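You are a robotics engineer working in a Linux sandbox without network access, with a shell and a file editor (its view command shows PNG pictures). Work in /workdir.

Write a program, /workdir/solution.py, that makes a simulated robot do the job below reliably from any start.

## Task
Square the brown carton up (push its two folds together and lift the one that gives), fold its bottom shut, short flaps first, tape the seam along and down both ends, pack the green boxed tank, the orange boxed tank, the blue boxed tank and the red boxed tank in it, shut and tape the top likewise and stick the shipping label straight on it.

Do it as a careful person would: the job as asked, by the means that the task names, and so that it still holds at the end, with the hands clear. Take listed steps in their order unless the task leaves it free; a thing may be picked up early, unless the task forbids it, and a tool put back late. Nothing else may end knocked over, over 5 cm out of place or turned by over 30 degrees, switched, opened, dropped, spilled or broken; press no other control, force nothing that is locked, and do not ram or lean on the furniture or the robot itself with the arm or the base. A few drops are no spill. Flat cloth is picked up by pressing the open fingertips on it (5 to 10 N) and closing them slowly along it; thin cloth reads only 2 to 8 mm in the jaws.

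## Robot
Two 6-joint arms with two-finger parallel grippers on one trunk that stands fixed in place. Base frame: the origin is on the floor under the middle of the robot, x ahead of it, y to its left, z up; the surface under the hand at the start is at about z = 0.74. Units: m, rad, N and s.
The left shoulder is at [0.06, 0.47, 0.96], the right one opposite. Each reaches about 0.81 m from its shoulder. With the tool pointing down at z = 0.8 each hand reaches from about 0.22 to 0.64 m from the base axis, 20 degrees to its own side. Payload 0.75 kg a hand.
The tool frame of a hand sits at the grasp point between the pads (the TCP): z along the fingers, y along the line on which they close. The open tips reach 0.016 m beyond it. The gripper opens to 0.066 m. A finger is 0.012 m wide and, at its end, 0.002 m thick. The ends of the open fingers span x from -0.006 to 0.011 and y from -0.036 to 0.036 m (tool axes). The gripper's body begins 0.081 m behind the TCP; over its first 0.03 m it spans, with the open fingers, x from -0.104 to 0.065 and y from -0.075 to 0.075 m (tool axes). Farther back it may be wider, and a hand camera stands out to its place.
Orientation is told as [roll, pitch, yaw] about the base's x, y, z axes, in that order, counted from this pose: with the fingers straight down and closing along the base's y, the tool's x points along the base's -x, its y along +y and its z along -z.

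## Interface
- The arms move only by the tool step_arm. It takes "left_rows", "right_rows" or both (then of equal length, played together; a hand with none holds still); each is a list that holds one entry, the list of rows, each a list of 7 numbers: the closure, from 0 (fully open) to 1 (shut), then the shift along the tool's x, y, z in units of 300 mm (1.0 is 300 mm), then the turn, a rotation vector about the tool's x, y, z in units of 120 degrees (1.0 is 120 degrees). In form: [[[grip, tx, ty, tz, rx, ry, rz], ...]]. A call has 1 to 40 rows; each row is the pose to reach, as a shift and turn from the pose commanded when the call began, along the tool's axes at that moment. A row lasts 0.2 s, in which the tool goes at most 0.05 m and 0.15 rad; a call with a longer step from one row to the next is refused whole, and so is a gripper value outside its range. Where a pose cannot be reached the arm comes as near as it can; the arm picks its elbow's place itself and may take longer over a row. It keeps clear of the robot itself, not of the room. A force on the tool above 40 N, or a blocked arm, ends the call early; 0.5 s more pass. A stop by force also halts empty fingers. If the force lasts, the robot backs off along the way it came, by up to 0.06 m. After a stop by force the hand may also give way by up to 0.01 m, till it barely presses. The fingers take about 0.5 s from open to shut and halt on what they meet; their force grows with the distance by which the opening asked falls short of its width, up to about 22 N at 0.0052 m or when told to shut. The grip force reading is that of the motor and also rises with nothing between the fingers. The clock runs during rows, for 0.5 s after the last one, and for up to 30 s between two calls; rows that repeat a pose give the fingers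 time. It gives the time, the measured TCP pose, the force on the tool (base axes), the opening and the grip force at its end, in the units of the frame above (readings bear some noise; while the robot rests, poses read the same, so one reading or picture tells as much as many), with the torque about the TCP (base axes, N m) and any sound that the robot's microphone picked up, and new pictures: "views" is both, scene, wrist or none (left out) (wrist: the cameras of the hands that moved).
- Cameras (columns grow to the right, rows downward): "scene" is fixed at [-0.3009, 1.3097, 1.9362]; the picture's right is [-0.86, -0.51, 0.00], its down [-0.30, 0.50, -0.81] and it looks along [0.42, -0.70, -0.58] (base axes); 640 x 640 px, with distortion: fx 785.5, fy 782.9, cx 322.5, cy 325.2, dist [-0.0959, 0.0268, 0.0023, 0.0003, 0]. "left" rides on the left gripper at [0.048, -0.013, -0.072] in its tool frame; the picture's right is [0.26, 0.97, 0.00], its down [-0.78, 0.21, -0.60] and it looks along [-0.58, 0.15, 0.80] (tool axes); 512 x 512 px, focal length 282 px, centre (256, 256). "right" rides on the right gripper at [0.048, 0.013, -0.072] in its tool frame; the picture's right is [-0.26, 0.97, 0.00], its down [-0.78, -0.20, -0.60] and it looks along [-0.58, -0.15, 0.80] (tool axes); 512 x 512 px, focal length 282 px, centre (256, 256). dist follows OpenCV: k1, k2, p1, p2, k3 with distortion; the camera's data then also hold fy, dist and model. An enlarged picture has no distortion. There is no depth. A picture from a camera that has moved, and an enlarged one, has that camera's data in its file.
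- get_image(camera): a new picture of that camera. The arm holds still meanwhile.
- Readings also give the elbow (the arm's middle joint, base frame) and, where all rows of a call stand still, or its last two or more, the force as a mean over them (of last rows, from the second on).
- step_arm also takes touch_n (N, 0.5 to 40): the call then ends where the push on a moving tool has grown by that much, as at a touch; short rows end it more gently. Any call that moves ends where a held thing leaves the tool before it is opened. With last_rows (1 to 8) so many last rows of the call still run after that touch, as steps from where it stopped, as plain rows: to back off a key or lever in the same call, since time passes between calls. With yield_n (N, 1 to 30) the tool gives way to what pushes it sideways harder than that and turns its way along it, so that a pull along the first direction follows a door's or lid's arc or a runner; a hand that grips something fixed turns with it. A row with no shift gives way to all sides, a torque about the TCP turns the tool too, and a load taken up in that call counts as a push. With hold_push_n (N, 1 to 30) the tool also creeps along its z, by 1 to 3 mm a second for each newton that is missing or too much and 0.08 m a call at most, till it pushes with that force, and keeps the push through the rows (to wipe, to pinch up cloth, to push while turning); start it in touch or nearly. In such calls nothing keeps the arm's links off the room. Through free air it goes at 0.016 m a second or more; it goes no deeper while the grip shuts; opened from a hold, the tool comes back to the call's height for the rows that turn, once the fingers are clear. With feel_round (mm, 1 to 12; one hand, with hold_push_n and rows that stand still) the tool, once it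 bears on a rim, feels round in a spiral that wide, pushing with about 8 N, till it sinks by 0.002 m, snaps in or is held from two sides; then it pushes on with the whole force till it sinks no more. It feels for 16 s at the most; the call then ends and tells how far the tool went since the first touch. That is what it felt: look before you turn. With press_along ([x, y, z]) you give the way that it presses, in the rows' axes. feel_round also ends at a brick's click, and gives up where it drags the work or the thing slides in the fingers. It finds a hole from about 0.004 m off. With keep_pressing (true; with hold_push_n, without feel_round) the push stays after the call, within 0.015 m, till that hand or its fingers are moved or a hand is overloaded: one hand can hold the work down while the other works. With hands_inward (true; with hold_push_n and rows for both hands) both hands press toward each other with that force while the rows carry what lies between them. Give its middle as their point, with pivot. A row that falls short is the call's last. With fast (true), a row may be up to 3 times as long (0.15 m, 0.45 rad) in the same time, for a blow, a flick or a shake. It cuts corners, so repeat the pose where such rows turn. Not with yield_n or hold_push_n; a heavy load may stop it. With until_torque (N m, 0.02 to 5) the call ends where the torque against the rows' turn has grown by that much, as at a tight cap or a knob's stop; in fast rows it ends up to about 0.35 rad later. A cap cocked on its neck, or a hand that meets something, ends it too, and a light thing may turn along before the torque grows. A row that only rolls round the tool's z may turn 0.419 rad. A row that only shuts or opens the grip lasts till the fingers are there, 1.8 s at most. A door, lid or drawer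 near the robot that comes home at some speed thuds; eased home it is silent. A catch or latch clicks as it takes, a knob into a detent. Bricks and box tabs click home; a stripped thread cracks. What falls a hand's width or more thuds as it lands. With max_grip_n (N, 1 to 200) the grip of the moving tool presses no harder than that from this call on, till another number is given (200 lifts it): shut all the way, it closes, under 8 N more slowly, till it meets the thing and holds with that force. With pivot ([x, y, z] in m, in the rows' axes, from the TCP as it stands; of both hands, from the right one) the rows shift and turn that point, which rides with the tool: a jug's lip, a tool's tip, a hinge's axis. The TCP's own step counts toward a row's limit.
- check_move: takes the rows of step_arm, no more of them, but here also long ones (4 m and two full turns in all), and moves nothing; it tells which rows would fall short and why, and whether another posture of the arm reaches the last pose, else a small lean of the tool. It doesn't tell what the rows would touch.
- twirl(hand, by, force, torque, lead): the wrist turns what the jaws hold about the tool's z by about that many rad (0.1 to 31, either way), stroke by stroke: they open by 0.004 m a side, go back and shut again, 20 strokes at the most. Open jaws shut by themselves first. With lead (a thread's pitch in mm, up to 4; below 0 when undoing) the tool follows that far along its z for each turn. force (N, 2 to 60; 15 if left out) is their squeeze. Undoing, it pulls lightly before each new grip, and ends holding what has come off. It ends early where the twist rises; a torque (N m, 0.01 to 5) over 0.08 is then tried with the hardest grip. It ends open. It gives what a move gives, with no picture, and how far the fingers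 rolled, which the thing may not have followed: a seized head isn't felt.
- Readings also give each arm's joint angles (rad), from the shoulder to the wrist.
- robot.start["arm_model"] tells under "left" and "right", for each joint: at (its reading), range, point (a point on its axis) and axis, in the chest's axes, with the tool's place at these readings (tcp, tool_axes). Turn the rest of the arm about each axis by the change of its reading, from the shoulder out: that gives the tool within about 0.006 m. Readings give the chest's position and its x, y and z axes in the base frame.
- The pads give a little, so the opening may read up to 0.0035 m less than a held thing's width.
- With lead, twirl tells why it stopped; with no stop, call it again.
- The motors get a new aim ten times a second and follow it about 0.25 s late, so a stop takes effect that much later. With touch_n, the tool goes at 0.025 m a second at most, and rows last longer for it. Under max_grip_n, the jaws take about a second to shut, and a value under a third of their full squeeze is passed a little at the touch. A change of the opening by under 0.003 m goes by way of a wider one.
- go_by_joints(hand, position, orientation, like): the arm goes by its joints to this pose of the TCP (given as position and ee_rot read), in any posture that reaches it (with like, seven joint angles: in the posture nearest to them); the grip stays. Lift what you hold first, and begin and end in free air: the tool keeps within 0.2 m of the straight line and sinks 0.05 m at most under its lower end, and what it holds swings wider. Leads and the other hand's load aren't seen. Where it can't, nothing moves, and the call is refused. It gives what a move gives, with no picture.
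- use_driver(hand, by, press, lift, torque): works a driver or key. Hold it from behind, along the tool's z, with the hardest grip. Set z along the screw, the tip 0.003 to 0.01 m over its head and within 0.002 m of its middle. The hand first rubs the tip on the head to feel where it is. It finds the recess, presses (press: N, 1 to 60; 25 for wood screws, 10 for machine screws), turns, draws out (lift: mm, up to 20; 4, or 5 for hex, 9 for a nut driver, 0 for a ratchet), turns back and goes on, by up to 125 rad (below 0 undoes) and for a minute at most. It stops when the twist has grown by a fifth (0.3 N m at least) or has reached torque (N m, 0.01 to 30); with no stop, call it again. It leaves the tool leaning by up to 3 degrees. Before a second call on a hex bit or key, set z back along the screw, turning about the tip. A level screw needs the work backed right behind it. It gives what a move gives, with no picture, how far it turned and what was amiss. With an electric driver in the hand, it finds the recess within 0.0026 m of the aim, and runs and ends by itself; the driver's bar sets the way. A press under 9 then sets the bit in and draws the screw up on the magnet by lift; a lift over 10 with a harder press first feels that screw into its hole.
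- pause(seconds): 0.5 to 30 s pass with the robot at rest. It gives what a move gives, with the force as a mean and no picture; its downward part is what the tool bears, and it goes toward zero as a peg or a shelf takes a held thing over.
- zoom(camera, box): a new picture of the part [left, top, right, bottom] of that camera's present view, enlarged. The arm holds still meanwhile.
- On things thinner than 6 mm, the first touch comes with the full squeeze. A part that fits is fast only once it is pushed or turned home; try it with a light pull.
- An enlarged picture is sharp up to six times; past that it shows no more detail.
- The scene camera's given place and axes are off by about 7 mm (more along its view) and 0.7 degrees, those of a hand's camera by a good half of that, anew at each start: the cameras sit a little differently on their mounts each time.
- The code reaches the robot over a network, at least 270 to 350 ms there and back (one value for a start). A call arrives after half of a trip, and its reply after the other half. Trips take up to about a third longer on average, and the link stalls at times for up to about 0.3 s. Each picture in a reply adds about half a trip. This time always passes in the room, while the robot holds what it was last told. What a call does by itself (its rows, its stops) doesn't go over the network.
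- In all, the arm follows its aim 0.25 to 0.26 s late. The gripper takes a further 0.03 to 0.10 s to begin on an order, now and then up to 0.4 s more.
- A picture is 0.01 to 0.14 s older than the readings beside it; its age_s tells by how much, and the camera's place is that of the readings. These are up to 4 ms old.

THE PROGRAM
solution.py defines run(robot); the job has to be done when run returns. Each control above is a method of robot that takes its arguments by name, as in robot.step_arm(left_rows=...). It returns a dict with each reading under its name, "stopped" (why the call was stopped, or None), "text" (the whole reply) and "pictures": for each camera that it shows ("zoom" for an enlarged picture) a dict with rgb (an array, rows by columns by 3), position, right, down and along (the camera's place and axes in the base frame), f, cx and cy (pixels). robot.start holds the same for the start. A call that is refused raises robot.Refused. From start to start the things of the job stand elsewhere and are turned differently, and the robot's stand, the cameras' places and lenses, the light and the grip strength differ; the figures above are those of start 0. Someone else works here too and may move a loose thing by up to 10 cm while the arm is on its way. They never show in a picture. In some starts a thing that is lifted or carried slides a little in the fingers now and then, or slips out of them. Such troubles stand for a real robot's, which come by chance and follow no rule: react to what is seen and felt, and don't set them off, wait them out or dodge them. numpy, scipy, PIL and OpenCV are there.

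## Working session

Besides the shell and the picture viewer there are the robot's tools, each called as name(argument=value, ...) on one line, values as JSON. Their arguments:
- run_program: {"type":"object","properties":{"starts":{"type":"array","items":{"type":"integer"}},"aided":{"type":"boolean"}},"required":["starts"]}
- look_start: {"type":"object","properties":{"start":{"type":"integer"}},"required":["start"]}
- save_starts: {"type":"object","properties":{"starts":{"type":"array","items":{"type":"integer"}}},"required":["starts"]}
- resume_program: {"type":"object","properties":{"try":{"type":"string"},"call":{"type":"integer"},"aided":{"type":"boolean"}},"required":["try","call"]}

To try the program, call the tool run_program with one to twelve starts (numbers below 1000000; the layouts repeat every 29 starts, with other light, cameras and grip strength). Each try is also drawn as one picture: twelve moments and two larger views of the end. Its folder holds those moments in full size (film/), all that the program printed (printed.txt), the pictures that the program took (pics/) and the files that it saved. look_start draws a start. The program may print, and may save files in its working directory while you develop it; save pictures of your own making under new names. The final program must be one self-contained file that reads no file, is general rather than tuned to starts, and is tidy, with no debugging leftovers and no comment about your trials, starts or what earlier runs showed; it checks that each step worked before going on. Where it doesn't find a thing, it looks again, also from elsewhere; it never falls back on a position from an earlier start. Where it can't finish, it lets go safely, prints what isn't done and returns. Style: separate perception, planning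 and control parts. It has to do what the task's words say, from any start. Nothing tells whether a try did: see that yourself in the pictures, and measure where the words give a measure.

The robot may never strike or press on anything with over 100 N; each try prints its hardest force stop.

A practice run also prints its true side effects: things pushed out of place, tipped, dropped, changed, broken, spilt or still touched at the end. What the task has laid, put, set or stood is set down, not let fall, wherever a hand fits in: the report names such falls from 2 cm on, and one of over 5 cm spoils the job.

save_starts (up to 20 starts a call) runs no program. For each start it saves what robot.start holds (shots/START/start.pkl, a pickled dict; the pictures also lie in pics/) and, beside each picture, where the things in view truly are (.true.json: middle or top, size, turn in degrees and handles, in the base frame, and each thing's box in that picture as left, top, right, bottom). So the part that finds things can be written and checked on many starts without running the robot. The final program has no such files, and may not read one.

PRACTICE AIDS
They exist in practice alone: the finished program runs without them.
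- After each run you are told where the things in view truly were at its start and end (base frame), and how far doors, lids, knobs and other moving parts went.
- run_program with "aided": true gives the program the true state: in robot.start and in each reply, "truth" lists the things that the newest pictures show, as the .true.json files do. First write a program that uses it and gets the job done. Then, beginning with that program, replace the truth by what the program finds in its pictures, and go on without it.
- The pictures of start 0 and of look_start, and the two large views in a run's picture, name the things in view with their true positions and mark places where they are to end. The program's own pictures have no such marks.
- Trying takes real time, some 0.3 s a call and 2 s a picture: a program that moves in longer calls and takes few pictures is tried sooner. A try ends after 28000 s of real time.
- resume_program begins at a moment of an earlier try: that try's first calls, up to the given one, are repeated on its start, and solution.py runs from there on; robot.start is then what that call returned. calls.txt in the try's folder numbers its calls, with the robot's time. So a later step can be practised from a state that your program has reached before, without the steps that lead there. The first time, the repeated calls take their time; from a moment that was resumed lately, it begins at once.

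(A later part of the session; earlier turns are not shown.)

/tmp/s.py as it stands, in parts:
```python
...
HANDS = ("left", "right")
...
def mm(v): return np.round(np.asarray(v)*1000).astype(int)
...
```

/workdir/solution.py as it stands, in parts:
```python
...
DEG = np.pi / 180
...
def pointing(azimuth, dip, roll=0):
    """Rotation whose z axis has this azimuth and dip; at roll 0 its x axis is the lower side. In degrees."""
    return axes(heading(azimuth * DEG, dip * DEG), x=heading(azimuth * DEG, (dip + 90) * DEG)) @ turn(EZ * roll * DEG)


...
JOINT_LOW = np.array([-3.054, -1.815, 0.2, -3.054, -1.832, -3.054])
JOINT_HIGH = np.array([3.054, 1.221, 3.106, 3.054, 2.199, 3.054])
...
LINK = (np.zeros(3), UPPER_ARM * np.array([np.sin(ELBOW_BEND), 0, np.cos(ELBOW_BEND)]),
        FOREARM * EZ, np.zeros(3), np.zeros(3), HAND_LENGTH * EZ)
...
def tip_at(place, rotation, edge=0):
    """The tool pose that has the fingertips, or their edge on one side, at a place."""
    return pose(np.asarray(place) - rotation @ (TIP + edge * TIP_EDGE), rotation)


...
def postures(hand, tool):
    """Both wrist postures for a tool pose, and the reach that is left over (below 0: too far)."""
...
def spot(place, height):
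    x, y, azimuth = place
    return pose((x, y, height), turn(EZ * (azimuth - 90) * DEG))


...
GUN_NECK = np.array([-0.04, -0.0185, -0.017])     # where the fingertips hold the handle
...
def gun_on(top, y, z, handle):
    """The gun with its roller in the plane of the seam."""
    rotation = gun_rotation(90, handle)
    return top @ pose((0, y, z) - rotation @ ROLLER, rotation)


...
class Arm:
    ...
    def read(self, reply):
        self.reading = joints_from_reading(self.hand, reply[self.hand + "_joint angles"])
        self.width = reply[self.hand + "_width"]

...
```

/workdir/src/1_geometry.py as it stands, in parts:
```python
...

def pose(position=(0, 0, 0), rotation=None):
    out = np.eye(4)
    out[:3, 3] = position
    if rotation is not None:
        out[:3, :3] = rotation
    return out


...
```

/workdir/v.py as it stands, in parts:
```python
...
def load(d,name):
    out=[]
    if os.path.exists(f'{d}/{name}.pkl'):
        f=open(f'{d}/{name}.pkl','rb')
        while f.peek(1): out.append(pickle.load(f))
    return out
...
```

View /tmp/m.png

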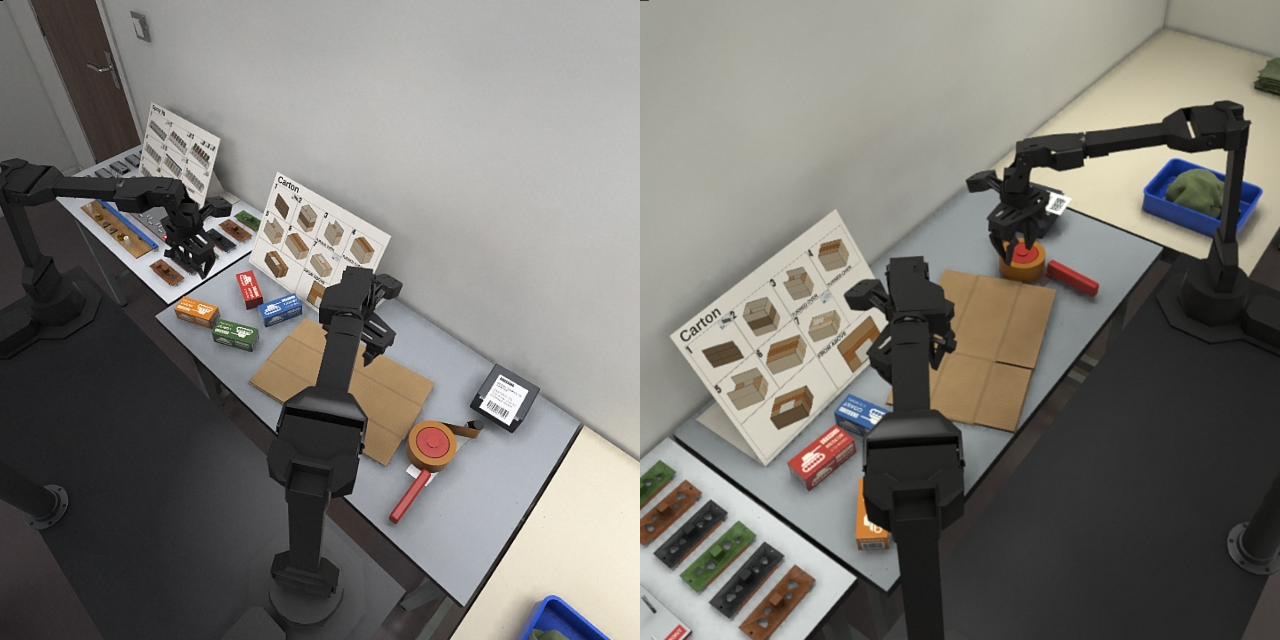

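save_starts(starts=[10,11])

```text
shots/10: start.pkl, pics/000_scene.true.json, pics/000_right.true.json, pics/000_left.true.json
shots/11: start.pkl, pics/000_scene.true.json, pics/000_right.true.json, pics/000_left.true.json
```

```bash
cd /workdir && cat > /tmp/top.py <<'E'
import json,cv2,numpy as np,sys,pickle
ims=[]
for n in sys.argv[1:]:
    S=pickle.load(open(f'shots/{n}/start.pkl','rb')); p=S['pictures']['scene']
    xs=np.arange(.85,.15,-.002); ys=np.arange(.65,-.75,-.002)
    P=np.stack(np.broadcast_arrays(xs[:,None],ys[None],.74),-1)-p['position']
    R=np.array([p['right'],p['down'],p['along']]); K=np.array([[p['f'],0,p['cx']],[0,p.get('fy',p['f']),p['cy']],[0,0,1]])
    uv=cv2.projectPoints((P@R.T).reshape(-1,3),np.zeros(3),np.zeros(3),K,np.array(p.get('dist',np.zeros(5)),float))[0].reshape(*P.shape[:2],2).astype(np.float32)
    im=cv2.remap(np.array(p['rgb'])[...,::-1].copy(),uv[...,0],uv[...,1],cv2.INTER_LINEAR)
    for x in np.arange(.2,.85,.1): r=int((.85-x)/.002); cv2.line(im,(0,r),(699,r),(0,255,255),1) if 0 else [cv2.circle(im,(int((.65-y)/.002),r),1,(0,255,255) if abs(y)>.01 else (0,0,255),-1) for y in np.arange(-.7,.65,.1)]; cv2.putText(im,f'{x:.1f}',(0,r),0,.4,(0,255,255))
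    cv2.putText(im,n,(340,20),0,.6,(0,0,255),2); ims.append(im)
while len(ims)%2: ims.append(0*ims[0])
cv2.imwrite('/tmp/m.png',np.vstack([np.hstack(ims[i:i+2]) for i in range(0,len(ims),2)]))
E
python3 /tmp/top.py 10 18 15 13
```

```text
(no output)
```

View /tmp/m.png

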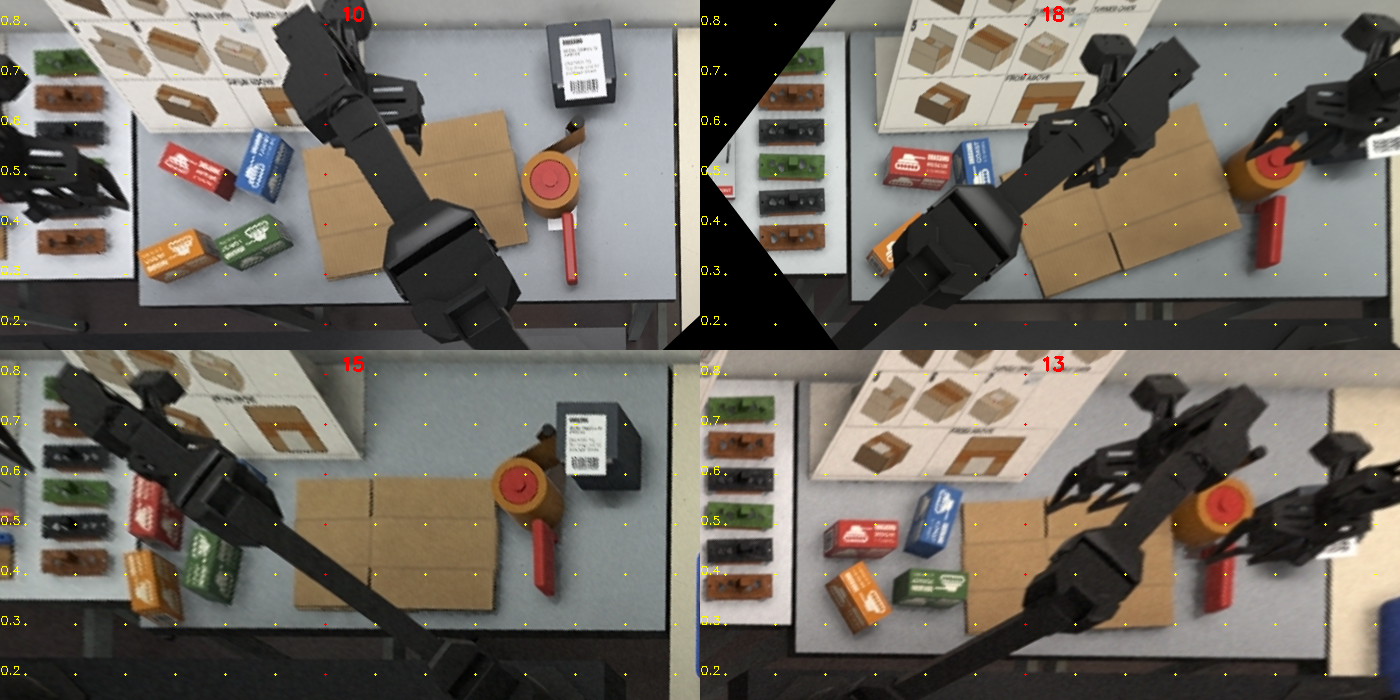

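```bash
cd /workdir && sed -n '366,372p' src/7_job.py | cut -c1-120; tail -12 /tmp/L0/felt.txt; ./v.py calls L:0 '100-109' 'lrfg' ; cat /tmp/h.py | head -50
```

```text
    rig.move({"left": holding_down(top, -0.002, 0.075, 0)}, speed=0.03, opening={"left": 0.04}, push={"left": -14 * EZ})
    roll(ahead, 4.3, [(-end, z, 143) for z in (-0.055, -0.04, -0.023, -0.006)], [(-end, 0.002, 143)])
    lead((-end - 0.004, 0.015, 135), (-0.128, 0.022, 115), (-0.11, 0.018, 85))
    roll(-EZ, 6, [(y, height, 79) for y in (-0.109, -0.085, -0.055, -0.025)])
    rig.move({"left": holding_down(top, 0, 0.075, 0.04)}, speed=0.05, push=NO_PUSH, opening={"left": FULL_OPENING})
    bench.travel({"left": holding_down(top, 0.062, 0.025, 0.025, 50, -160)}, "carton")
    rig.move({"left": holding_down(top, 0.062, 0.025, 0, 50, -160)}, speed=0.03, push={"left": -12 * EZ})
367,4.7,0,1,0
367,4.0,0,-1,-2
367,4.4,0,-1,-1
367,4.1,0,3,-3
369,4.4,3,0,-1
369,5.8,0,-10,2
369,6.3,-1,-9,3
369,6.4,-1,-8,2
369,6.3,-1,-7,1
# 0
102 367 L-4,73,55 F0,1,15 R21,-276,141 F-1,-3,-1 G0,-110,11 w22.1 T5,-114,13 d-0  
103 368 L-4,72,55 F0,1,14 R13,-123,253 F0,0,-3 G-1,-107,16 w22.0 T3,-111,19 d0  
108 369 L-3,72,55 F0,0,14 R13,-18,246 F0,-1,4 G0,-24,9 w22.1 T1,-28,11 d0  
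109 370 L2,71,55 F1,1,4 R12,-17,246 F0,-1,3 G0,-23,8 w22.0 T3,-26,11 d-0 the force on the tool passed its limit 
import sys; sys.argv=['v']; exec(open('/workdir/v.py').read().split("if __name__")[0])
```

```bash
cd /workdir && grep -n "passed its limit" -B12 -A6 sim/replica.py | cut -c1-220; ./loc.py 0 show t=255:262:4 v=60,20,0.5 'c=(.42,0,.95)' >/dev/null
```

```text
140-            if k.get('hands_inward'):
141-                u=unit(s.cmd['left'][:3,3]-s.cmd['right'][:3,3])
142-                for h,v in(('left',-u),('right',u)): e=v*.0004*(k['hold_push_n']+2+s.wrench(h)[:3]@v); c0[h]=shifted(c0[h],e); s.cmd[h]=shifted(s.cmd[h],e)
143-            for h in hs:
144-                r=np.array(k[h+'_rows'][0][i]); T=c0[h]@pose(r[1:4]*.3,turn(r[4:]*120*DEG)); dd,da=apart(T,s.cmd[h])
145-                if dd>.0501 or da>.1501: raise s.Refused('step')
146-                to[h]=s.solve(h,T,s.qc[h]); jump=np.abs(to[h]-s.qc[h]).max(); t=max(t,jump/2)
147-                if jump>0.5: s.bad(h,'WHIRL')
148-                if r[0]!=s.grip[h] and dd<1e-4: t=.6
149-                s.cmd[h]=T; s.grip[h]=r[0]
150-            s.glide(to,t)
151-            if max(np.linalg.norm(s.wrench(h)[:3]) for h in hs)>40:
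152:                stopped='the force on the tool passed its limit'
153-                for h in hs: s.qc[h]=s.q(h).copy(); s.cmd[h]=forward(h,s.qc[h])
154-                break
155-        s.wait(.5); r=s.reply(stopped); s.wait(.16); return r
156-    def go_by_joints(s,hand,position,orientation,like=None):
157-        T=pose(position,rotation_from_reading(orientation)); q=s.solve(hand,T,joints_from_reading(hand,like)); s.cmd[hand]=T
158-        s.glide({hand:q},max(1.2,np.abs(q-s.qc[hand]).max()/1.2)); s.wait(.8); return s.reply()
```

View /tmp/m.png

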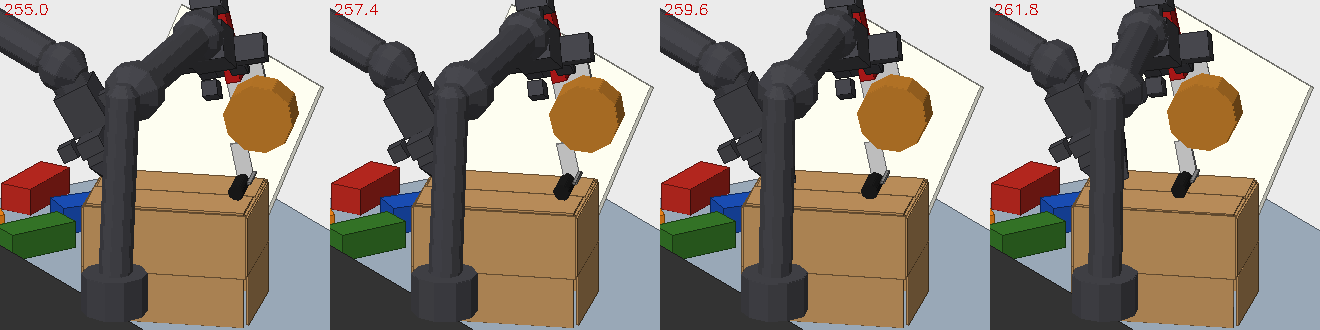

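```bash
cd /workdir && cat > /tmp/t6.py <<'E'
exec(open('/tmp/h.py').read())
np.set_printoptions(linewidth=200,suppress=True)
print(JOINT_LOW/DEG,JOINT_HIGH/DEG,LINK)
for ztop in (.925,.847):
  for place in [(.415,-.045,140),(.42,-.04,138),(.43,-.03,134)]:
    top=spot(place,ztop)
    for dip in (52,56,60):
        grip=tip_at(GUN_NECK,pointing(0,dip,180)); out=[]
        for y,h in ((-.109,79),(-.055,79),(-.025,79),(.01,78),(.04,77),(.068,73),(.092,66),(.108,58),(.118,50)):
            q,sp=postures('right',gun_on(top,y,.01,h)@grip); out.append('%d/%d/%d'%(q[0][2]/DEG,q[0][4]/DEG,sp*1000))
        print(ztop,place,dip,*out)
E
python3 /tmp/t6.py; grep -n "def run_tape" -A40 runs/056_start1/solution.py | grep -n "roll(-EZ" 
```

```text
[-174.9813 -103.9918   11.4592 -174.9813 -104.9659 -174.9813] [174.9813  69.9581 177.9607 174.9813 125.9934 174.9813] (array([0., 0., 0.]), array([0.0596, 0.    , 0.3   ]), array([0. , 0. , 0.3]), array([0., 0., 0.]), array([0., 0., 0.]), array([0.    , 0.    , 0.1997]))
0.925 (0.415, -0.045, 140) 52 80/38/105 81/37/111 82/38/112 81/40/110 80/42/106 77/47/97 72/53/83 66/61/68 60/67/54
0.925 (0.415, -0.045, 140) 56 84/31/119 86/31/125 86/31/126 86/33/124 84/36/120 82/41/112 77/48/98 71/55/82 66/61/68
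0.925 (0.415, -0.045, 140) 60 88/25/132 90/24/139 90/24/140 90/27/138 89/29/134 86/35/126 82/43/112 77/50/97 72/57/83
0.925 (0.42, -0.04, 138) 52 79/38/103 80/38/106 80/39/106 78/41/102 77/44/97 73/49/87 67/56/71 60/63/54 52/69/38
0.925 (0.42, -0.04, 138) 56 83/31/116 84/31/120 84/32/120 83/35/117 81/37/111 78/43/101 72/50/85 66/58/68 59/64/53
0.925 (0.42, -0.04, 138) 60 87/25/130 89/24/134 89/26/134 88/28/131 86/31/125 83/37/115 77/45/99 71/52/83 66/59/68
0.925 (0.43, -0.03, 134) 52 76/39/97 76/40/96 75/42/93 73/45/87 70/48/79 65/53/65 56/61/46 44/69/26 30/77/8
0.925 (0.43, -0.03, 134) 56 81/32/111 81/33/110 80/35/107 78/38/101 75/42/93 70/47/79 62/55/60 53/63/40 42/70/22
0.925 (0.43, -0.03, 134) 60 86/25/124 85/27/124 85/29/121 83/32/115 80/36/107 75/42/93 68/50/74 60/57/54 51/64/37
0.847 (0.415, -0.045, 140) 52 92/23/146 94/23/153 94/24/153 94/27/151 92/30/146 89/35/137 84/44/120 78/53/101 71/60/83
0.847 (0.415, -0.045, 140) 56 96/17/159 98/16/166 98/17/167 97/20/165 96/24/160 93/31/150 89/40/134 83/49/115 77/56/97
0.847 (0.415, -0.045, 140) 60 99/11/172 101/10/179 101/11/180 101/15/178 100/19/173 97/26/164 92/36/147 87/45/128 81/52/110
0.847 (0.42, -0.04, 138) 52 91/23/143 92/24/147 92/25/147 91/28/143 89/32/137 86/38/125 80/46/107 73/55/86 65/62/66
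0.847 (0.42, -0.04, 138) 56 95/17/156 96/17/161 96/19/160 95/22/157 93/26/151 90/33/139 84/42/120 78/51/100 71/58/81
0.847 (0.42, -0.04, 138) 60 99/10/169 100/11/173 100/13/173 99/17/170 97/22/164 94/29/152 88/38/134 82/47/113 76/54/94
0.847 (0.43, -0.03, 134) 52 89/25/137 89/27/136 88/29/133 86/32/126 83/36/117 78/42/102 70/51/80 61/60/56 50/68/34
0.847 (0.43, -0.03, 134) 56 93/18/150 93/20/150 92/23/146 90/27/140 88/31/131 83/38/116 75/47/93 66/55/70 57/63/48
0.847 (0.43, -0.03, 134) 60 97/11/163 97/14/162 96/17/159 94/22/153 91/26/144 87/33/129 80/43/107 72/51/83 63/58/62
21:1638-    roll(-EZ, 6, (-0.121, level, 100), (-0.1, level, 94), *((y, level, 90) for y in (-0.075, -0.05, -0.02)))
25:1642-    roll(-EZ, 6, *((y, level, handle) for y, handle in ((-0.015, 90), (0.015, 86), (0.045, 82), (0.075, 76), (0.1, 68), (0.121, 60))))
```

```bash
cd /workdir && cat src/3_perception.py
```

```text
# ======================================================================
# Perception: pictures and the fitting of shapes
# ======================================================================

CARD_COLOUR = np.array([160, 132, 95])
PAINTS = {  # hue and its spread (degrees), range of saturation, range of brightness
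    "card": (34, 13, (0.29, 2), (30, 999)),
    "lit card": (34, 13, (0.29, 2), (112, 999)),
    "tape": (32, 11, (0.58, 2), (30, 999)),
    "plastic": (2, 13, (0.4, 2), (45, 999)),
    "white": (0, 999, (-1, 0.17), (140, 999)),
    "feeder": (0, 999, (-1, 0.3), (20, 125)),
    "table": (0, 999, (-1, 0.27), (85, 999)),
    "dark": (0, 999, (-1, 2), (-99, 88)),
}
TANK_TOPS = {  # hue, its spread and the least chroma of each tank's lit face
    "green": (102, 30, 17), "orange": (29, 10, 84), "blue": (218, 14, 35), "red": (5, 13, 55)}


def within(value, low, high, softness):
    return np.clip(np.minimum(value - low, high - value) / softness + 0.5, 0, 1)


def sample(image, pixels):
    """Values of an image at an array of pixels; 0 outside it."""
    grid = np.asarray(pixels, np.float32).reshape(len(pixels), -1, 2)
    return cv2.remap(image, grid, None, cv2.INTER_LINEAR).reshape(pixels.shape[:-1] + image.shape[2:])


def colour_gain(images):
    """Factors for red, green and blue that undo a camera's cast, from pictures that show much card."""
    pixels = np.vstack([cv2.resize(image, (128, 128), interpolation=cv2.INTER_AREA) for image in images]).astype(np.float32)
    hue, saturation, value = cv2.split(cv2.cvtColor(pixels, cv2.COLOR_RGB2HSV))
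    card = (np.abs(hue - 34) < 16) & (saturation > 0.22) & (value > 60)
    card = cv2.erode(card.astype(np.uint8), np.ones((7, 7))) > 0
    return CARD_COLOUR / np.median(pixels[card], axis=0) if card.sum() > 300 else np.ones(3)


class Picture:
    """A hand camera's picture; `beside` are the spheres of the other arm, which may be in the way."""

    def __init__(self, data, arm, beside):
        self.arm, self.reading, self.width, self.beside = arm, arm.reading, arm.width, beside
        self.raw, self.focal, self.centre = data["rgb"], data["f"], np.array([data["cx"], data["cy"]]) - 0.5
        self.develop()

    def develop(self):
        """Work the picture up with the arm's present calibration."""
        tool = forward(self.arm.hand, self.reading + self.arm.zero)
        self.camera = tool @ self.arm.mount
        self.rgb = cv2.GaussianBlur((self.raw * self.arm.gain).astype(np.float32), (0, 0), 0.7)
        self.hsv, self.masks = cv2.split(cv2.cvtColor(self.rgb, cv2.COLOR_RGB2HSV)), {}
        robot = np.zeros(self.raw.shape[:2], np.uint8)
        for _, corners in finger_parts(self.width, 0.075):
            cv2.fillConvexPoly(robot, cv2.convexHull(self.project(apply(tool, corners)).astype(np.int32)), 1)
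        centres, radii = self.beside
        for pixel, depth, radius in zip(self.project(centres), self.depth(centres), radii):
            if depth > radius:
                cv2.circle(robot, pixel.astype(int).tolist(), int(1.3 * self.focal * radius / depth), 1, -1)
        grey = (self.hsv[2] < 115) & (self.hsv[1] * self.hsv[2] < 14)
        hidden = cv2.dilate(robot, np.ones((17, 17))) & grey
        self.clear = 1 - cv2.dilate(hidden, np.ones((5, 5))).astype(np.float32)

    def depth(self, points):
        return (points - self.camera[:3, 3]) @ self.camera[:3, 2]

    def project(self, points):
        local = (points - self.camera[:3, 3]) @ self.camera[:3, :3]
        return self.centre + self.focal * local[..., :2] / np.maximum(local[..., 2:], 0.005)

    def paint(self, name):
        """For each pixel, how surely it has this paint."""
        if name in TANK_TOPS and name not in self.masks:
            self.masks[name] = self.lit_faces(*TANK_TOPS[name])
        if name not in self.masks:
            hue, spread, saturation, value = PAINTS[name]
            self.masks[name] = (within(wrap(self.hsv[0] - hue, 360), -spread, spread, 5)
                                * within(self.hsv[1], *saturation, 0.08) * within(self.hsv[2], *value, 20))
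        return self.masks[name]

    def lit_faces(self, hue, spread, least):
        """The most colourful faces of a hue, with their print filled in."""
        chroma = self.hsv[1] * self.hsv[2] * (np.abs(wrap(self.hsv[0] - hue, 360)) < spread)
        lit = chroma > np.maximum(least, 0.68 * cv2.dilate(cv2.blur(chroma, (3, 3)), np.ones((91, 91))))
        lit = cv2.morphologyEx(cv2.medianBlur(lit.astype(np.uint8), 3), cv2.MORPH_CLOSE, np.ones((7, 7)))
        for contour in cv2.findContours(lit, cv2.RETR_EXTERNAL, cv2.CHAIN_APPROX_SIMPLE)[0]:
            cv2.fillConvexPoly(lit, cv2.convexHull(contour), 1)
        return lit.astype(np.float32)

    def edges(self, paint, pixels, normals, reach):
        """Along each outward normal: how far off the paint ends, whether it does, and whether the view is clear."""
        steps = np.arange(-reach - 3, reach + 3.1, 0.5)
        grid = pixels[:, None] + steps[:, None] * normals[:, None]
        colour, inside, clear = (sample(image, grid) for image in (self.rgb, self.paint(paint), self.clear))
        if paint == "dark":
            clear[:] = 1
        ends = np.clip(inside[:, :-12] - inside[:, 12:], 0, 1) * clear[:, :-12] * clear[:, 12:]
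        slope = np.linalg.norm(colour[:, 7:-5] - colour[:, 5:-7], axis=2)
        peak = np.zeros(slope.shape, bool)
        peak[:, 1:-1] = (slope[:, 1:-1] > slope[:, :-2]) & (slope[:, 1:-1] >= slope[:, 2:])
        merit = (peak & (ends > 0.5) & (slope > 3)) * slope ** 0.3 * (1 - 0.4 * np.abs(steps[6:-6]) / reach)
        best, rows = np.clip(merit.argmax(axis=1), 1, None), np.arange(len(pixels))
        before, top, after = (slope[rows, best + k] for k in (-1, 0, 1))
        offsets = steps[6 + best] + 0.25 * (after - before) / np.maximum(2 * top - before - after, 1e-3)
        return offsets, merit.max(axis=1) > 0, clear[:, len(steps) // 2 - 6:len(steps) // 2 + 7].min(axis=1) > 0.9


def outline(parts, picture):
    """Spots on the outline of placed parts: their paints, their shares of all corners, their outward normals."""
    corners = np.vstack([part for _, part in parts])
    pixels, depths = picture.project(corners), picture.depth(corners)
    spots, hulls, first = [], [], 0
    for paint, part in parts:
        ring = first + cv2.convexHull(pixels[first:first + len(part)].astype(np.float32), returnPoints=False)[:, 0]
        first += len(part)
        sides = pixels[np.roll(ring, -1)] - pixels[ring]
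        lengths = np.linalg.norm(sides, axis=1) + 1e-9
        normals = sides[:, ::-1] * (1, -1) / lengths[:, None]
        hulls.append((paint, normals, (normals * pixels[ring]).sum(axis=1)))
        for a, b, length, normal in zip(ring, np.roll(ring, -1), lengths, normals):
            count = min(int(length / 5 + 0.3), 80) * (min(depths[a], depths[b]) > 0.01)
            for share in (np.arange(count) + 0.5) / max(count, 1):
                spots.append((paint, a, b, share * depths[a] / (share * depths[a] + (1 - share) * depths[b]), normal))
    if not spots:
        return np.zeros(0, str), np.zeros((0, len(corners))), np.zeros((0, 2))
    paints, a, b, share, normals = map(np.array, zip(*spots))
    shares = np.eye(len(corners))[a] * (1 - share[:, None]) + np.eye(len(corners))[b] * share[:, None]
    places, keep = picture.project(shares @ corners), np.ones(len(spots), bool)
    for paint, outward, limits in hulls:
        for step in (0.3, 2, 5):
            keep &= (paints != paint) | (((places + step * normals) @ outward.T - limits).max(axis=1) > 0)
    return paints[keep], shares[keep], normals[keep]


class Sighting:
    """Where a thing was seen and in what form; `support` is the share of its visible outline that was found."""

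    def __init__(self, frame, form, support, count, information):
        self.frame, self.form, self.support, self.count, self.information = frame, form, support, count, information
        self.good = support > 0.55 and count > 30


def fit(model, frame, form, spread, pictures, reaches=(14, 9, 5, 3, 2)):
    """Move and form a model till its outline lies on the edges of its paints.

    spread: how unsure the guess is, for shifts and turns in its own frame and then for its form.
    """
    free = np.flatnonzero(spread)
    scale = np.diag(np.asarray(spread, float))[free]

    def state(x):
        change = x @ scale
        return frame @ pose(change[:3], turn(change[3:6])), form + change[6:]

    def placed(x):
        where, shape = state(x)
        return [(paint, apply(where, corners)) for paint, corners in model(shape)]

    x, prior = np.zeros(len(free)), np.eye(len(free))
    for reach in reaches:
        parts = placed(x)
        corners = np.array([np.vstack([part for _, part in placed(x + 1e-3 * nudge)]) for nudge in np.vstack([0 * x, prior])])
        slopes, offsets, visible = np.zeros((0, len(x))), np.zeros(0), 0
        for picture in pictures:
            paints, shares, normals = outline(parts, picture)
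            pixels = picture.project(shares @ corners)
            moves = 1e3 * ((pixels[1:] - pixels[0]) * normals).sum(axis=2).T
            for paint in np.unique(paints):
                own = paints == paint
                offset, found, clear = picture.edges(paint, pixels[0, own], normals[own], reach)
                slopes, offsets = np.vstack([slopes, moves[own][found]]), np.r_[offsets, offset[found]]
                visible += (found | clear).sum()
        step = 0 * x
        for width in reach * np.array([2, 1, 0.5, 0.3, 0.3]):
            weights = 1 / (1 + ((offsets - slopes @ step) / width) ** 2) / (0.5 + reach / 4) ** 2
            information = slopes.T * weights @ slopes
            step = np.linalg.solve(information + prior, slopes.T @ (weights * offsets) - x)
        x = x + step
    count = int((np.abs(offsets - slopes @ step) < 1.8).sum())
    back = np.linalg.pinv(scale)
    return Sighting(*state(x), count / max(visible, 1), count, back @ information @ back.T)


def probes(parts, paint):
    """Points on the parts of a paint, and a ring of points round their top."""
    own = [corners[::1 + 2 * (len(corners) // 24)] for name, corners in parts if name == paint]
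    inside = [part.mean(axis=0) + share * (part - part.mean(axis=0)) for part in own for share in (0.45, 0.85)]
    low, high = np.vstack(own).min(axis=0), np.vstack(own).max(axis=0)
    ring = [(low + share * (high - low)) * along + beyond * (1 - along - EZ) + high * EZ
            for share in (0.1, 0.5, 0.9) for along in (EX, EY) for beyond in (low - 0.01, high + 0.01)]
    return np.unique(np.vstack(inside).round(3), axis=0)[::1 + len(own) // 4], np.array(ring)


def search(parts, near, radius, swing, pictures):
    """Level frames, shifted and turned from `near` by so much at most, in which the parts best cover their paints."""
    steps, yaws = np.arange(-radius, radius + 1e-6, 0.01), yaw_of(near) + np.linspace(-swing, swing, 15)
    places = near[:3, 3] + np.array(np.meshgrid(steps, steps, [0])).reshape(3, -1).T
    merits = np.zeros((len(yaws), len(places)))
    for paint in {name for name, _ in parts}:
        for picture in pictures:
            mask = cv2.blur(cv2.morphologyEx(picture.paint(paint), cv2.MORPH_CLOSE, np.ones((7, 7))), (7, 7))
            evidence = (mask - 0.4) * picture.clear
            for points, weight in zip(probes(parts, paint), (1, -0.6)):
                for merit, yaw in zip(merits, yaws):
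                    merit += weight * sample(evidence, picture.project(places[:, None] + points @ turn(yaw * EZ).T)).mean(axis=1)
    while merits.max() > -np.inf:
        turned, placed = np.unravel_index(merits.argmax(), merits.shape)
        yield pose(places[placed], turn(yaws[turned] * EZ))
        merits[max(turned - 1, 0):turned + 2, np.linalg.norm(places - places[placed], axis=1) < 0.025] = -np.inf


def locate(model, near, pictures, form=(), unsure=(), radius=0.13, swing=0.6, context=None):
    """The best sighting of a level thing round where it is expected; `context` is a fuller model to search with."""
    form, spread = np.array(form, float), np.r_[0.01, 0.01, 0, 0, 0, 0.1, unsure]
    best = fit(model, near, form, spread, pictures)
    starts = search((context or model)(form), near, radius, swing, pictures)
    for _ in range(8):
        if best.support > 0.75 and best.good:
            break
        best = max(best, fit(model, next(starts), form, spread, pictures), key=lambda seen: seen.count * seen.support)
    return best


def table_edge(pictures):
    """How far ahead of the robot the table begins."""
    xs = np.arange(0.2, 0.45, 0.005)
    points = np.stack(np.meshgrid(xs, np.linspace(-0.4, 0.3, 30), [TABLE], indexing="ij"), axis=-1)[:, :, 0]
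    balance = sum(sample(np.sign(picture.hsv[2] - 110) * picture.clear * (1 - picture.paint("card")), picture.project(points)).sum(axis=1)
                  for picture in pictures)
    return xs[np.cumsum(balance).argmin()]


def bare_table(pictures, points):
    """Whether each of these points on the table is seen to be free in one of the pictures."""
    return np.max([sample(picture.paint("table"), picture.project(points)) * sample(picture.clear, picture.project(points))
                   for picture in pictures], axis=0, initial=0) > 0.5


def untaped_spots(top, pictures):
    """How many spots along the seam and down its ends look no more colourful than the card beside them."""
    spots = [((0, y, 0), EZ) for y in np.linspace(-0.11, 0.11, 12)]
    spots += [((0, side * OUTSIDE[1], z), side * EY) for side in (-1, 1) for z in (-0.014, -0.026, -0.038)]
    count = 0
    for place, normal in spots:
        points, contrasts = apply(top, place + np.outer([-0.011, 0.011, -0.05, 0.05], EX)), []
        for picture in pictures:
            pixels = picture.project(points)
            if unit(picture.camera[:3, 3] - points[0]) @ top[:3, :3] @ normal > 0.3 and sample(picture.clear, pixels).min() > 0.9:
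                contrasts.append(sample(picture.hsv[1], pixels) @ (0.5, 0.5, -0.5, -0.5))
        count += max(contrasts, default=1) < 0.08
    return count


# ======================================================================
# Perception: calibration of the arms and their cameras
# ======================================================================

def whitener(information, noise):
    """The matrix that scales the error of a sighting, to which so much noise is added, to unit size."""
    covariance = np.linalg.inv(information + 1e-2 * np.eye(6)) + np.diag(np.repeat(noise, 3) ** 2)
    return np.linalg.inv(np.linalg.cholesky(covariance))


def seen_from_camera(parts, pictures, spread, reaches):
    """Fit placed parts as a rigid whole; the sighting's frame is their motion in the camera's axes."""
    camera = pictures[0].camera
    local = [(paint, apply(inverse(camera), corners)) for paint, corners in parts]
    seen = fit(lambda form: local, camera, np.zeros(0), np.repeat(spread, 3), pictures, reaches)
    seen.frame = inverse(camera) @ seen.frame
    return seen


def calibrate(arms, pictures, things, rounds):
    """Find the joints' zeros and the cameras' mounts from pictures of the fingers and of things on the table.

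    things: (parts, guessed frame) by name. Returns the things' frames, and how many sightings agree for each arm.
    """
    spread = np.r_[np.tile(np.repeat([0.015, 0.035, 0.004, 0.005], 3), 2), np.tile([0.05, 0.05, 0.001, 0.2], len(things))]
    x = np.r_[np.ravel([[arms[hand].zero, offset_of(inverse(CAMERA_MOUNT[hand]) @ arms[hand].mount)] for hand in HANDS]),
              np.zeros(4 * len(things))] / spread

    def unpack(x):
        x = x * spread
        own = {hand: (part[:6], CAMERA_MOUNT[hand] @ pose(part[6:9], turn(part[9:])))
               for hand, part in zip(HANDS, x[:24].reshape(2, 12))}
        return own, {name: frame @ pose(part[:3], turn(part[3] * EZ))
                     for (name, (_, frame)), part in zip(things.items(), x[24:].reshape(-1, 4))}

    def errors(x, notes):
        own, frames = unpack(x)
        tools = {picture: forward(picture.arm.hand, picture.reading + own[picture.arm.hand][0]) for picture in pictures}
        out = []
        for picture, name, guess, seen, scale in notes:
            camera = tools[picture] @ own[picture.arm.hand][1]
            out.append(scale @ (offset_of(inverse(camera) @ frames.get(name, tools[picture]) @ guess) - seen))
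        return np.reshape(out, (-1, 6))

    for widest in rounds:
        notes, frames, reaches = [], unpack(x)[1], [reach for reach in (40, 28, 18, 10, 6, 3, 2) if reach <= widest]
        for picture in pictures:
            targets = [(name, parts, frames[name], (widest * 4e-4, widest * 1e-3), 10) for name, (parts, _) in things.items()]
            targets.append((None, finger_parts(picture.width, 0.04), picture.camera @ inverse(picture.arm.mount), (0.005, 0.006), 100))
            for name, parts, frame, unsure, overlap in targets:
                seen = seen_from_camera([(paint, apply(frame, corners)) for paint, corners in parts], [picture], unsure, reaches)
                if seen.support > 0.7 and seen.count > 25:
                    notes.append((picture, name, inverse(frame) @ picture.camera, offset_of(seen.frame),
                                  whitener(seen.information / overlap, (0.0007, 0.002))))
        x = least_squares(lambda x: np.r_[errors(x, notes).ravel(), x], x, loss="soft_l1", f_scale=2, max_nfev=10).x
        own, frames = unpack(x)
        for hand, arm in arms.items():
            arm.recalibrate(*own[hand])
        for picture in pictures:
            picture.develop()
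    agreeing = [note[0].arm.hand for note, error in zip(notes, errors(x, notes)) if note[1] and np.linalg.norm(error) < 4]
    return frames, {hand: agreeing.count(hand) for hand in HANDS}
```

```bash
cd /workdir && grep -n "^def \|^[A-Z_, ]* = " src/1_geometry.py | cut -c1-150; cat mk.py; wc v.py; ls exp | tail -5
```

```text
15:EX, EY, EZ = np.eye(3)
16:DEG = np.pi / 180
19:def unit(v):
24:def turn(vector):
29:def turn_vector(matrix):
33:def pose(position=(0, 0, 0), rotation=None):
41:def inverse(frame):
45:def apply(frame, points):
49:def shifted(frame, offset):
53:def about(point, vector):
59:def axes(z, x=None, y=None):
68:def blend(a, b, share):
73:def apart(a, b):
79:def wrap(angle, period=2 * np.pi):
83:def heading(azimuth, dip=0.0):
88:def pointing(azimuth, dip, roll=0):
93:def sin(degrees):
97:def cos(degrees):
101:def yaw_of(frame):
105:def level(frame, height):
110:def offset_of(frame):
118:HANDS = ("left", "right")
119:OTHER = {"left": "right", "right": "left"}
120:SIDE = {"left": 1, "right": -1}
121:SHOULDER = {"left": np.array([0.06, 0.47, 0.96]), "right": np.array([0.06, -0.47, 0.96])}
122:UPPER_ARM, ELBOW_BEND, FOREARM, HAND_LENGTH = 0.30585, 0.19596, 0.3, 0.1997
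123:JOINT_LOW = np.array([-3.054, -1.815, 0.2, -3.054, -1.832, -3.054])
124:JOINT_HIGH = np.array([3.054, 1.221, 3.106, 3.054, 2.199, 3.054])
125:JOINT_SIGN = {"left": np.array([-1, 1, 1, -1, 1, -1]), "right": np.ones(6)}
126:JOINT_AXIS = (EZ, EY, EY, EZ, EY, EZ)
127:LINK = (np.zeros(3), UPPER_ARM * np.array([np.sin(ELBOW_BEND), 0, np.cos(ELBOW_BEND)]),
129:CAMERA_MOUNT = {"left": pose([0.0485, -0.013, -0.0725], turn([-0.5437, -0.418, 1.265])),
131:FULL_OPENING = 0.066
132:TIP = np.array([0.003, 0, 0.016])          # between the fingertips, in the tool frame
133:TIP_EDGE = np.array([0.005, 0, 0])         # from there to their edge on the camera's side
136:def tip_at(place, rotation, edge=0):
141:def joints_from_reading(hand, angles):
145:def joints_to_reading(hand, q):
149:def link_frames(hand, q):
159:def forward(hand, q):
163:def postures(hand, tool):
177:def nearest_posture(hand, tool, near):
184:def joint_room(q):
188:def follow(hand, q, tools):
201:TOOL_DOWN = np.diag([-1.0, 1.0, -1.0])
204:def rotation_from_reading(rpy):
208:def rotation_to_reading(rotation):
#!/usr/bin/env python3
"""mk.py final | mk.py LAST [from=RUN:STEP] [shots=regex] [out=file] [extra=file]"""
import sys,glob,pickle,os
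os.chdir('/workdir'); kw=dict(a.split('=',1) for a in sys.argv[2:]); F=sorted(glob.glob('src/*.py')); T=[open(f).read() for f in F]; s=''.join(T)
if sys.argv[1]!='final':
    R=None
    if 'from' in kw:
        run,step=kw['from'].split(':'); f=open(glob.glob(f'{run}/marks.pkl' if '/' in run else f'runs/{run}*/marks.pkl')[0],'rb')
        while (m:=pickle.load(f))['step']!=int(step): pass
        if 'at' in kw: m.update(n=int(kw['at']),mid=True)
        R=pickle.dumps(m); print('resume at call',m['n'])
    s+=open('exp/harness.py').read()+f"JOBLINE={''.join(T[:-1]).count(chr(10))}; ENDLINE={s.count(chr(10))}; LAST={sys.argv[1]}; SHOTS={kw.get('shots','')!r}; RESUME={R!r}\n"+(open(kw['extra']).read() if 'extra' in kw else '')
open(kw.get('out','solution.py'),'w').write(s)
  68  480 5748 v.py
v1.py
v2.py
v3.py
w1.py
x1.py
```

```bash
cd /workdir && cat exp/harness.py | cut -c1-260; cat v.py | cut -c1-200 | head -32; ls runs | tr '\n' ' ' | cut -c1-1500
```

```text
# ---------------- development harness ----------------
import pickle,time,traceback,sys
np.set_printoptions(precision=4,suppress=True,linewidth=200)
LOG=open('log.txt','w'); META=open('meta.pkl','wb'); MARKS=open('marks.pkl','wb'); SEEN=open('seen.pkl','wb'); CAMS=open('cams.pkl','wb')
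def log(*a): print(re.sub(' +',' ',' '.join(map(str,a))).replace('[ ','['),file=LOG,flush=True)
def mm(v): return np.round(np.asarray(v)*1000).astype(int)
def caller():
    f=sys._getframe(1)
    while f and not(JOBLINE<f.f_lineno<ENDLINE and f.f_code.co_name not in('travel','look','park','roll','lead','press','<listcomp>')): f=f.f_back
    return f'{f.f_code.co_name}:{f.f_lineno-JOBLINE}' if f else '?'
class Rec:
    def __init__(s,robot,n=0): s._r=robot; s.start=robot.start; s.Refused=robot.Refused; s.n=n; s.f=open('rec.pkl','wb'); s.bench=None; s.last=robot.start; s.busy=False
    def __getattr__(s,name):
        def call(**k):
            s.n+=1; r=s.last=getattr(s._r,name)(**k); who=caller()
            d={a:b for a,b in r.items() if a!='pictures'}; d.update(n=s.n,call=name,args=k,wall=time.time(),who=who,zero={h:a.zero for h,a in s.bench.rig.arms.items()},carton=s.bench.places.get('carton'),grip=getattr(s.bench.rig['right'],'_grip',None))
            pickle.dump(d,s.f); s.f.flush()
            if name=='step_arm' and SHOTS and re.match(SHOTS,who) and 'LOCAL' not in globals():
                im=s.zoom(camera='scene',box=[235,225,475,465])['pictures']['zoom']['rgb']; pickle.dump(dict(n=s.n-1,who=who,rgb=cv2.resize(im,(400,400),interpolation=cv2.INTER_AREA)),CAMS); CAMS.flush()
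            return r
        return call
_picture=Rig.picture
def picture(s,h):
    p=_picture(s,h); a=s[h]; p.n=s.robot.n
    pickle.dump(dict(n=p.n,who=caller(),h=h,reading=a.reading,width=a.width,beside=p.beside,truth=s.robot.last.get('truth'),f=p.focal,cx=p.centre[0]+.5,cy=p.centre[1]+.5,png=cv2.imencode('.png',p.raw)[1],cal=dict(zero=a.zero,mount=a.mount,gain=a.gain)),META); 
Rig.picture=picture
_carry=Arm.carry
def carry(s,*a): _carry(s,*a); s._grip=a[0] if a else None
Arm.carry=carry
_pressing=Arm.pressing; FELT=open('felt.txt','w')
def pressing(s,d):
    r=_pressing(s,d); print(caller().split(':')[-1],f'{r[0]:.1f}',*mm((apply(s.goal,s.point)-apply(s.tool,s.point))@d),sep=',',file=FELT,flush=True); return r
Arm.pressing=pressing
_locate=locate
def locate(model,near,pictures,*a,**k):
    s=_locate(model,near,pictures,*a,**k)
    pickle.dump(dict(who=caller(),ns=[p.n for p in pictures],name=model.__qualname__.split('.')[0],parts=model(s.form),near=near,frame=s.frame,form=s.form,support=s.support,count=s.count,args={a:b for a,b in k.items() if a!='context'}),SEEN); SEEN.flush(); ret
def run(robot):
    st=pickle.loads(RESUME) if RESUME else None
    rec=Rec(robot,st['n'] if st else 0); bench=rec.bench=Bench(rec); first=0
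    if st:
        first=st['step']; vars(bench).update(st['bench'])
        for h,a in bench.rig.arms.items():
            vars(a).update(st['arms'][h])
            if st.get('mid'): a.read(robot.start); a.aim=a.q; a.unsure=True; a.command=forward(h,a.reading)
    for k in range(first,LAST+2):
        m=dict(n=rec.n,step=k,bench={a:b for a,b in vars(bench).items() if a!='rig'},arms={h:vars(a) for h,a in bench.rig.arms.items()})
        if 'LOCAL' in globals(): m['sim']=robot.save()
        pickle.dump(m,MARKS); MARKS.flush(); log('STEP',k,'call',rec.n)
        if k>LAST or k>=len(STEPS): break
        try: STEPS[k][1](bench)
        except Exception as e:
            tb=e.__traceback__
            while tb.tb_next: tb=tb.tb_next
            V=tb.tb_frame.f_locals
            if 'after' in V: log('q',(V['q']/DEG).round(),(V['after']/DEG).round(),mm(V['spare']))
            log('FAIL',rec.n,repr(e)[:200],*[f'{f.name}:{f.lineno-JOBLINE*(f.lineno>JOBLINE)}' for f in traceback.extract_tb(e.__traceback__)[1:]]); break
#!/usr/bin/env python3
"""v.py log RUN | calls RUN [regex] [cols] | seen RUN [regex] | fits RUN regex [size] | pics RUN regex [size] | shots RUN [regex] [size]; regex also 'a-b' for call numbers"""
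import sys,os; sys.path.insert(0,'/workdir/exp')
from recs import *
os.chdir('/workdir')
def load(d,name):
    out=[]
    if os.path.exists(f'{d}/{name}.pkl'):
        f=open(f'{d}/{name}.pkl','rb')
        while f.peek(1): out.append(pickle.load(f))
    return out
def mm(v): return ','.join(str(int(round(x*1000))) for x in np.ravel(v))
def dg(v): return ','.join(str(int(round(x/DEG))) for x in np.ravel(v))
def pic(m):
    a=FakeArm(m['h']); a.reading,a.width=m['reading'],m['width']; vars(a).update(m['cal']); p=Picture(dict(m,rgb=cv2.imdecode(m['png'],1)),a,m['beside']); p.meta=m; return p
def named(T,n): return next((t for t in T or [] if t['name']==n),None)
def carton(T):
    c=named(T,'brown carton'); W=[t for t in T or [] if t['name'].endswith('wall')]
    if not c or not W: return None
    th=180-W[0]['now'] if 'back' in W[0]['name'] else W[0]['now']; ax=np.array(W[0].get('axis',EZ),float); L,R,B=[named(T,f'brown carton {w} wall') for w in('left','right','back')]
    mid=(np.array(L['centre'])+R['centre'])/2 if L and R else (np.array(B['centre'])+c['centre'])/2 if B else np.array(c['centre'])
    az=np.arctan2(*np.subtract(L['centre'],R['centre'])[1::-1])/DEG if L and R else c['yaw']
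    return mid,170+wrap(az-170,180),th,np.arccos(min(1,abs(unit(ax)[2])))/DEG
def flaps(T,e): return ','.join(f"{t['now']:.0f}" if (t:=named(T,f'brown carton {w} {e} flap')) else '_' for w in('left','right','front','back'))
def tool(r,h): return forward(h,joints_from_reading(h,r[h+'_joint angles'])+r['zero'][h])
def true_roller(r):
    T=r['truth']; t=named(T,'red tape gun'); c=carton(T); G=tool(r,'right')@inverse(r['grip']); W=[named(T,'brown carton'+w) for w in('',' back wall')]
    if not(t and c and all(W)): return None
    mid=(np.array(W[0]['centre'])+W[1]['centre'])/2; az=yaw_of(r['carton'])/DEG+90; az+=wrap(W[0]['yaw']-az,180); N=spot((*mid[:2],az),mid[2]+OUTSIDE[2])
    a,b=G[:3,:3]@unit([.0935,.018,0]),unit(np.subtract(t['centre'],t['handles'][0])); w=np.cross(a,b)
    return apply(inverse(N),t['centre']+turn(w)@G[:3,:3]@ROLLER),w@G[:3,:3]/DEG
def pick(rx,x):
002_start1 003_start0 004_start2 004_start4 004_start6 005_start0 006_start0 007_start5 007_start8 008_start0 008_start7 009_start0 010_start0 011_start0 012_start0 013_start0 014_start0 015_start0 016_start0 017_start0 018_start0 019_start0 020_start0 021_start0 022_start0 023_start0 024_start0 025_start0 026_start0 027_start0 028_start0 029_start0 030_start0 031_start0 032_start0 033_start0 034_start0 035_start0 036_start0 037_start0 038_start0 039_start0 040_start0 041_start0 042_start0 043_start0 044_start0 045_start0 046_start0 047_start0 048_start0 049_start0 050_start0 051_start0 052_start0 052_start1 052_start2 052_start3 052_start4 052_start5 052_start6 052_start8 053_start0 053_start1 053_start2 053_start3 054_start0 055_start0 055_start1 055_start2 055_start4 055_start6 055_start8 056_start0 056_start1 056_start10 056_start11 056_start3 056_start4 056_start5 056_start7 L_start0 L_start1 L_start2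 L_start3 L_start4 L_start5 L_start6 L_start7 L_start8 L_start9 
```

```bash
cd /workdir && cat > /tmp/t7.py <<'E'
import sys as _s; ARG=_s.argv[1:]
exec(open('/tmp/h.py').read())
import glob
for d in sorted(sum([glob.glob(f'runs/{a}*') for a in ARG],[])):
    last={}
    for r in load(d,'rec'):
        if 'left_position' not in r: continue
        if r.get('stopped') and 'stand_up' not in r['who']: print(d,r['n'],r['who'],r['stopped'][:70])
        T=r.get('truth') or []; tanks=[t for t in T if t['name']=='boxed tank']
        items=[(t['name'],t) for t in T if t['name'] in('red tape gun','shipping label','brown carton')]+([(f'tank{i}',t) for i,t in enumerate(tanks)] if len(tanks)==4 else [])
        for k,t in items:
            c=np.array(t.get('centre',t.get('top')))
            near=min(np.linalg.norm(c-r[h+'_position']) for h in HANDS)
            if k in last and np.linalg.norm(c-last[k][0])>.015 and abs(c[2]-last[k][0][2])<.003 and min(near,last[k][1])>(.07 if k!='brown carton' else .2) and r['n']-last[k][2]<6 and 'run_tape' not in r['who']: print(d,r['n'],r['who'],k,mm(last[k][0]),'->',mm(c),t.get('yaw'),last[k][3])
            last[k]=c,near,r['n'],t.get('yaw')
E
python3 /tmp/t7.py 052 053 054 055 056
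```

```text
runs/053_start1 62 lift_fold:135 stopped in row 7 (left hand): the force on the tool passed its limit a
runs/055_start1 61 lift_fold:135 stopped in row 14 (left hand): the force on the tool passed its limit 
runs/055_start1 398 pack:417 stopped in row 4 (left hand): the force on the tool passed its limit a
runs/055_start2 351 pack:416 stopped in row 1 (left hand): the force on the tool passed its limit a
runs/055_start8 423 pack:417 stopped in row 7 (left hand): the force on the tool passed its limit a
runs/056_start1 62 lift_fold:141 stopped in row 10 (left hand): the force on the tool passed its limit 
runs/056_start1 420 go:185 tank0 503,-35,768 -> 497,-61,769 -106.0 -94.0
runs/056_start1 421 go:185 tank0 497,-61,769 -> 488,-87,769 -118.0 -106.0
runs/056_start1 421 go:185 tank2 444,-44,768 -> 440,-59,768 -117.0 -104.0
runs/056_start1 422 go:185 tank0 488,-87,769 -> 475,-107,769 -130.0 -118.0
runs/056_start1 422 go:185 tank1 319,5,769 -> 329,18,769 49.0 61.0
runs/056_start10 54 lift_fold:133 tank0 363,107,761 -> 363,124,761 116.0 116.0
runs/056_start10 66 lift_fold:141 stopped in row 7 (left hand): the force on the tool passed its limit a
runs/056_start10 80 lift_fold:133 red tape gun 425,-499,769 -> 417,-514,769 -10.0 -3.0
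runs/056_start10 91 lift_fold:141 stopped in row 7 (left hand): the force on the tool passed its limit a
runs/056_start11 56 lift_fold:141 stopped in row 7 (left hand): the force on the tool passed its limit a
runs/056_start3 61 lift_fold:141 red tape gun 517,-274,769 -> 524,-307,769 -14.0 -3.0
runs/056_start3 62 lift_fold:142 red tape gun 524,-307,769 -> 529,-336,769 -18.0 -14.0
runs/056_start3 75 lift_fold:133 red tape gun 528,-348,769 -> 537,-366,769 -9.0 -20.0
runs/056_start3 85 lift_fold:141 stopped in row 8 (left hand): the force on the tool passed its limit a
runs/056_start3 99 lift_fold:133 red tape gun 548,-383,769 -> 554,-409,769 -17.0 -14.0
runs/056_start3 108 lift_fold:141 stopped in row 10 (left hand): the force on the tool passed its limit 
runs/056_start4 61 lift_fold:141 stopped in row 8 (left hand): the force on the tool passed its limit a
runs/056_start4 86 lift_fold:141 stopped in row 8 (left hand): the force on the tool passed its limit a
```

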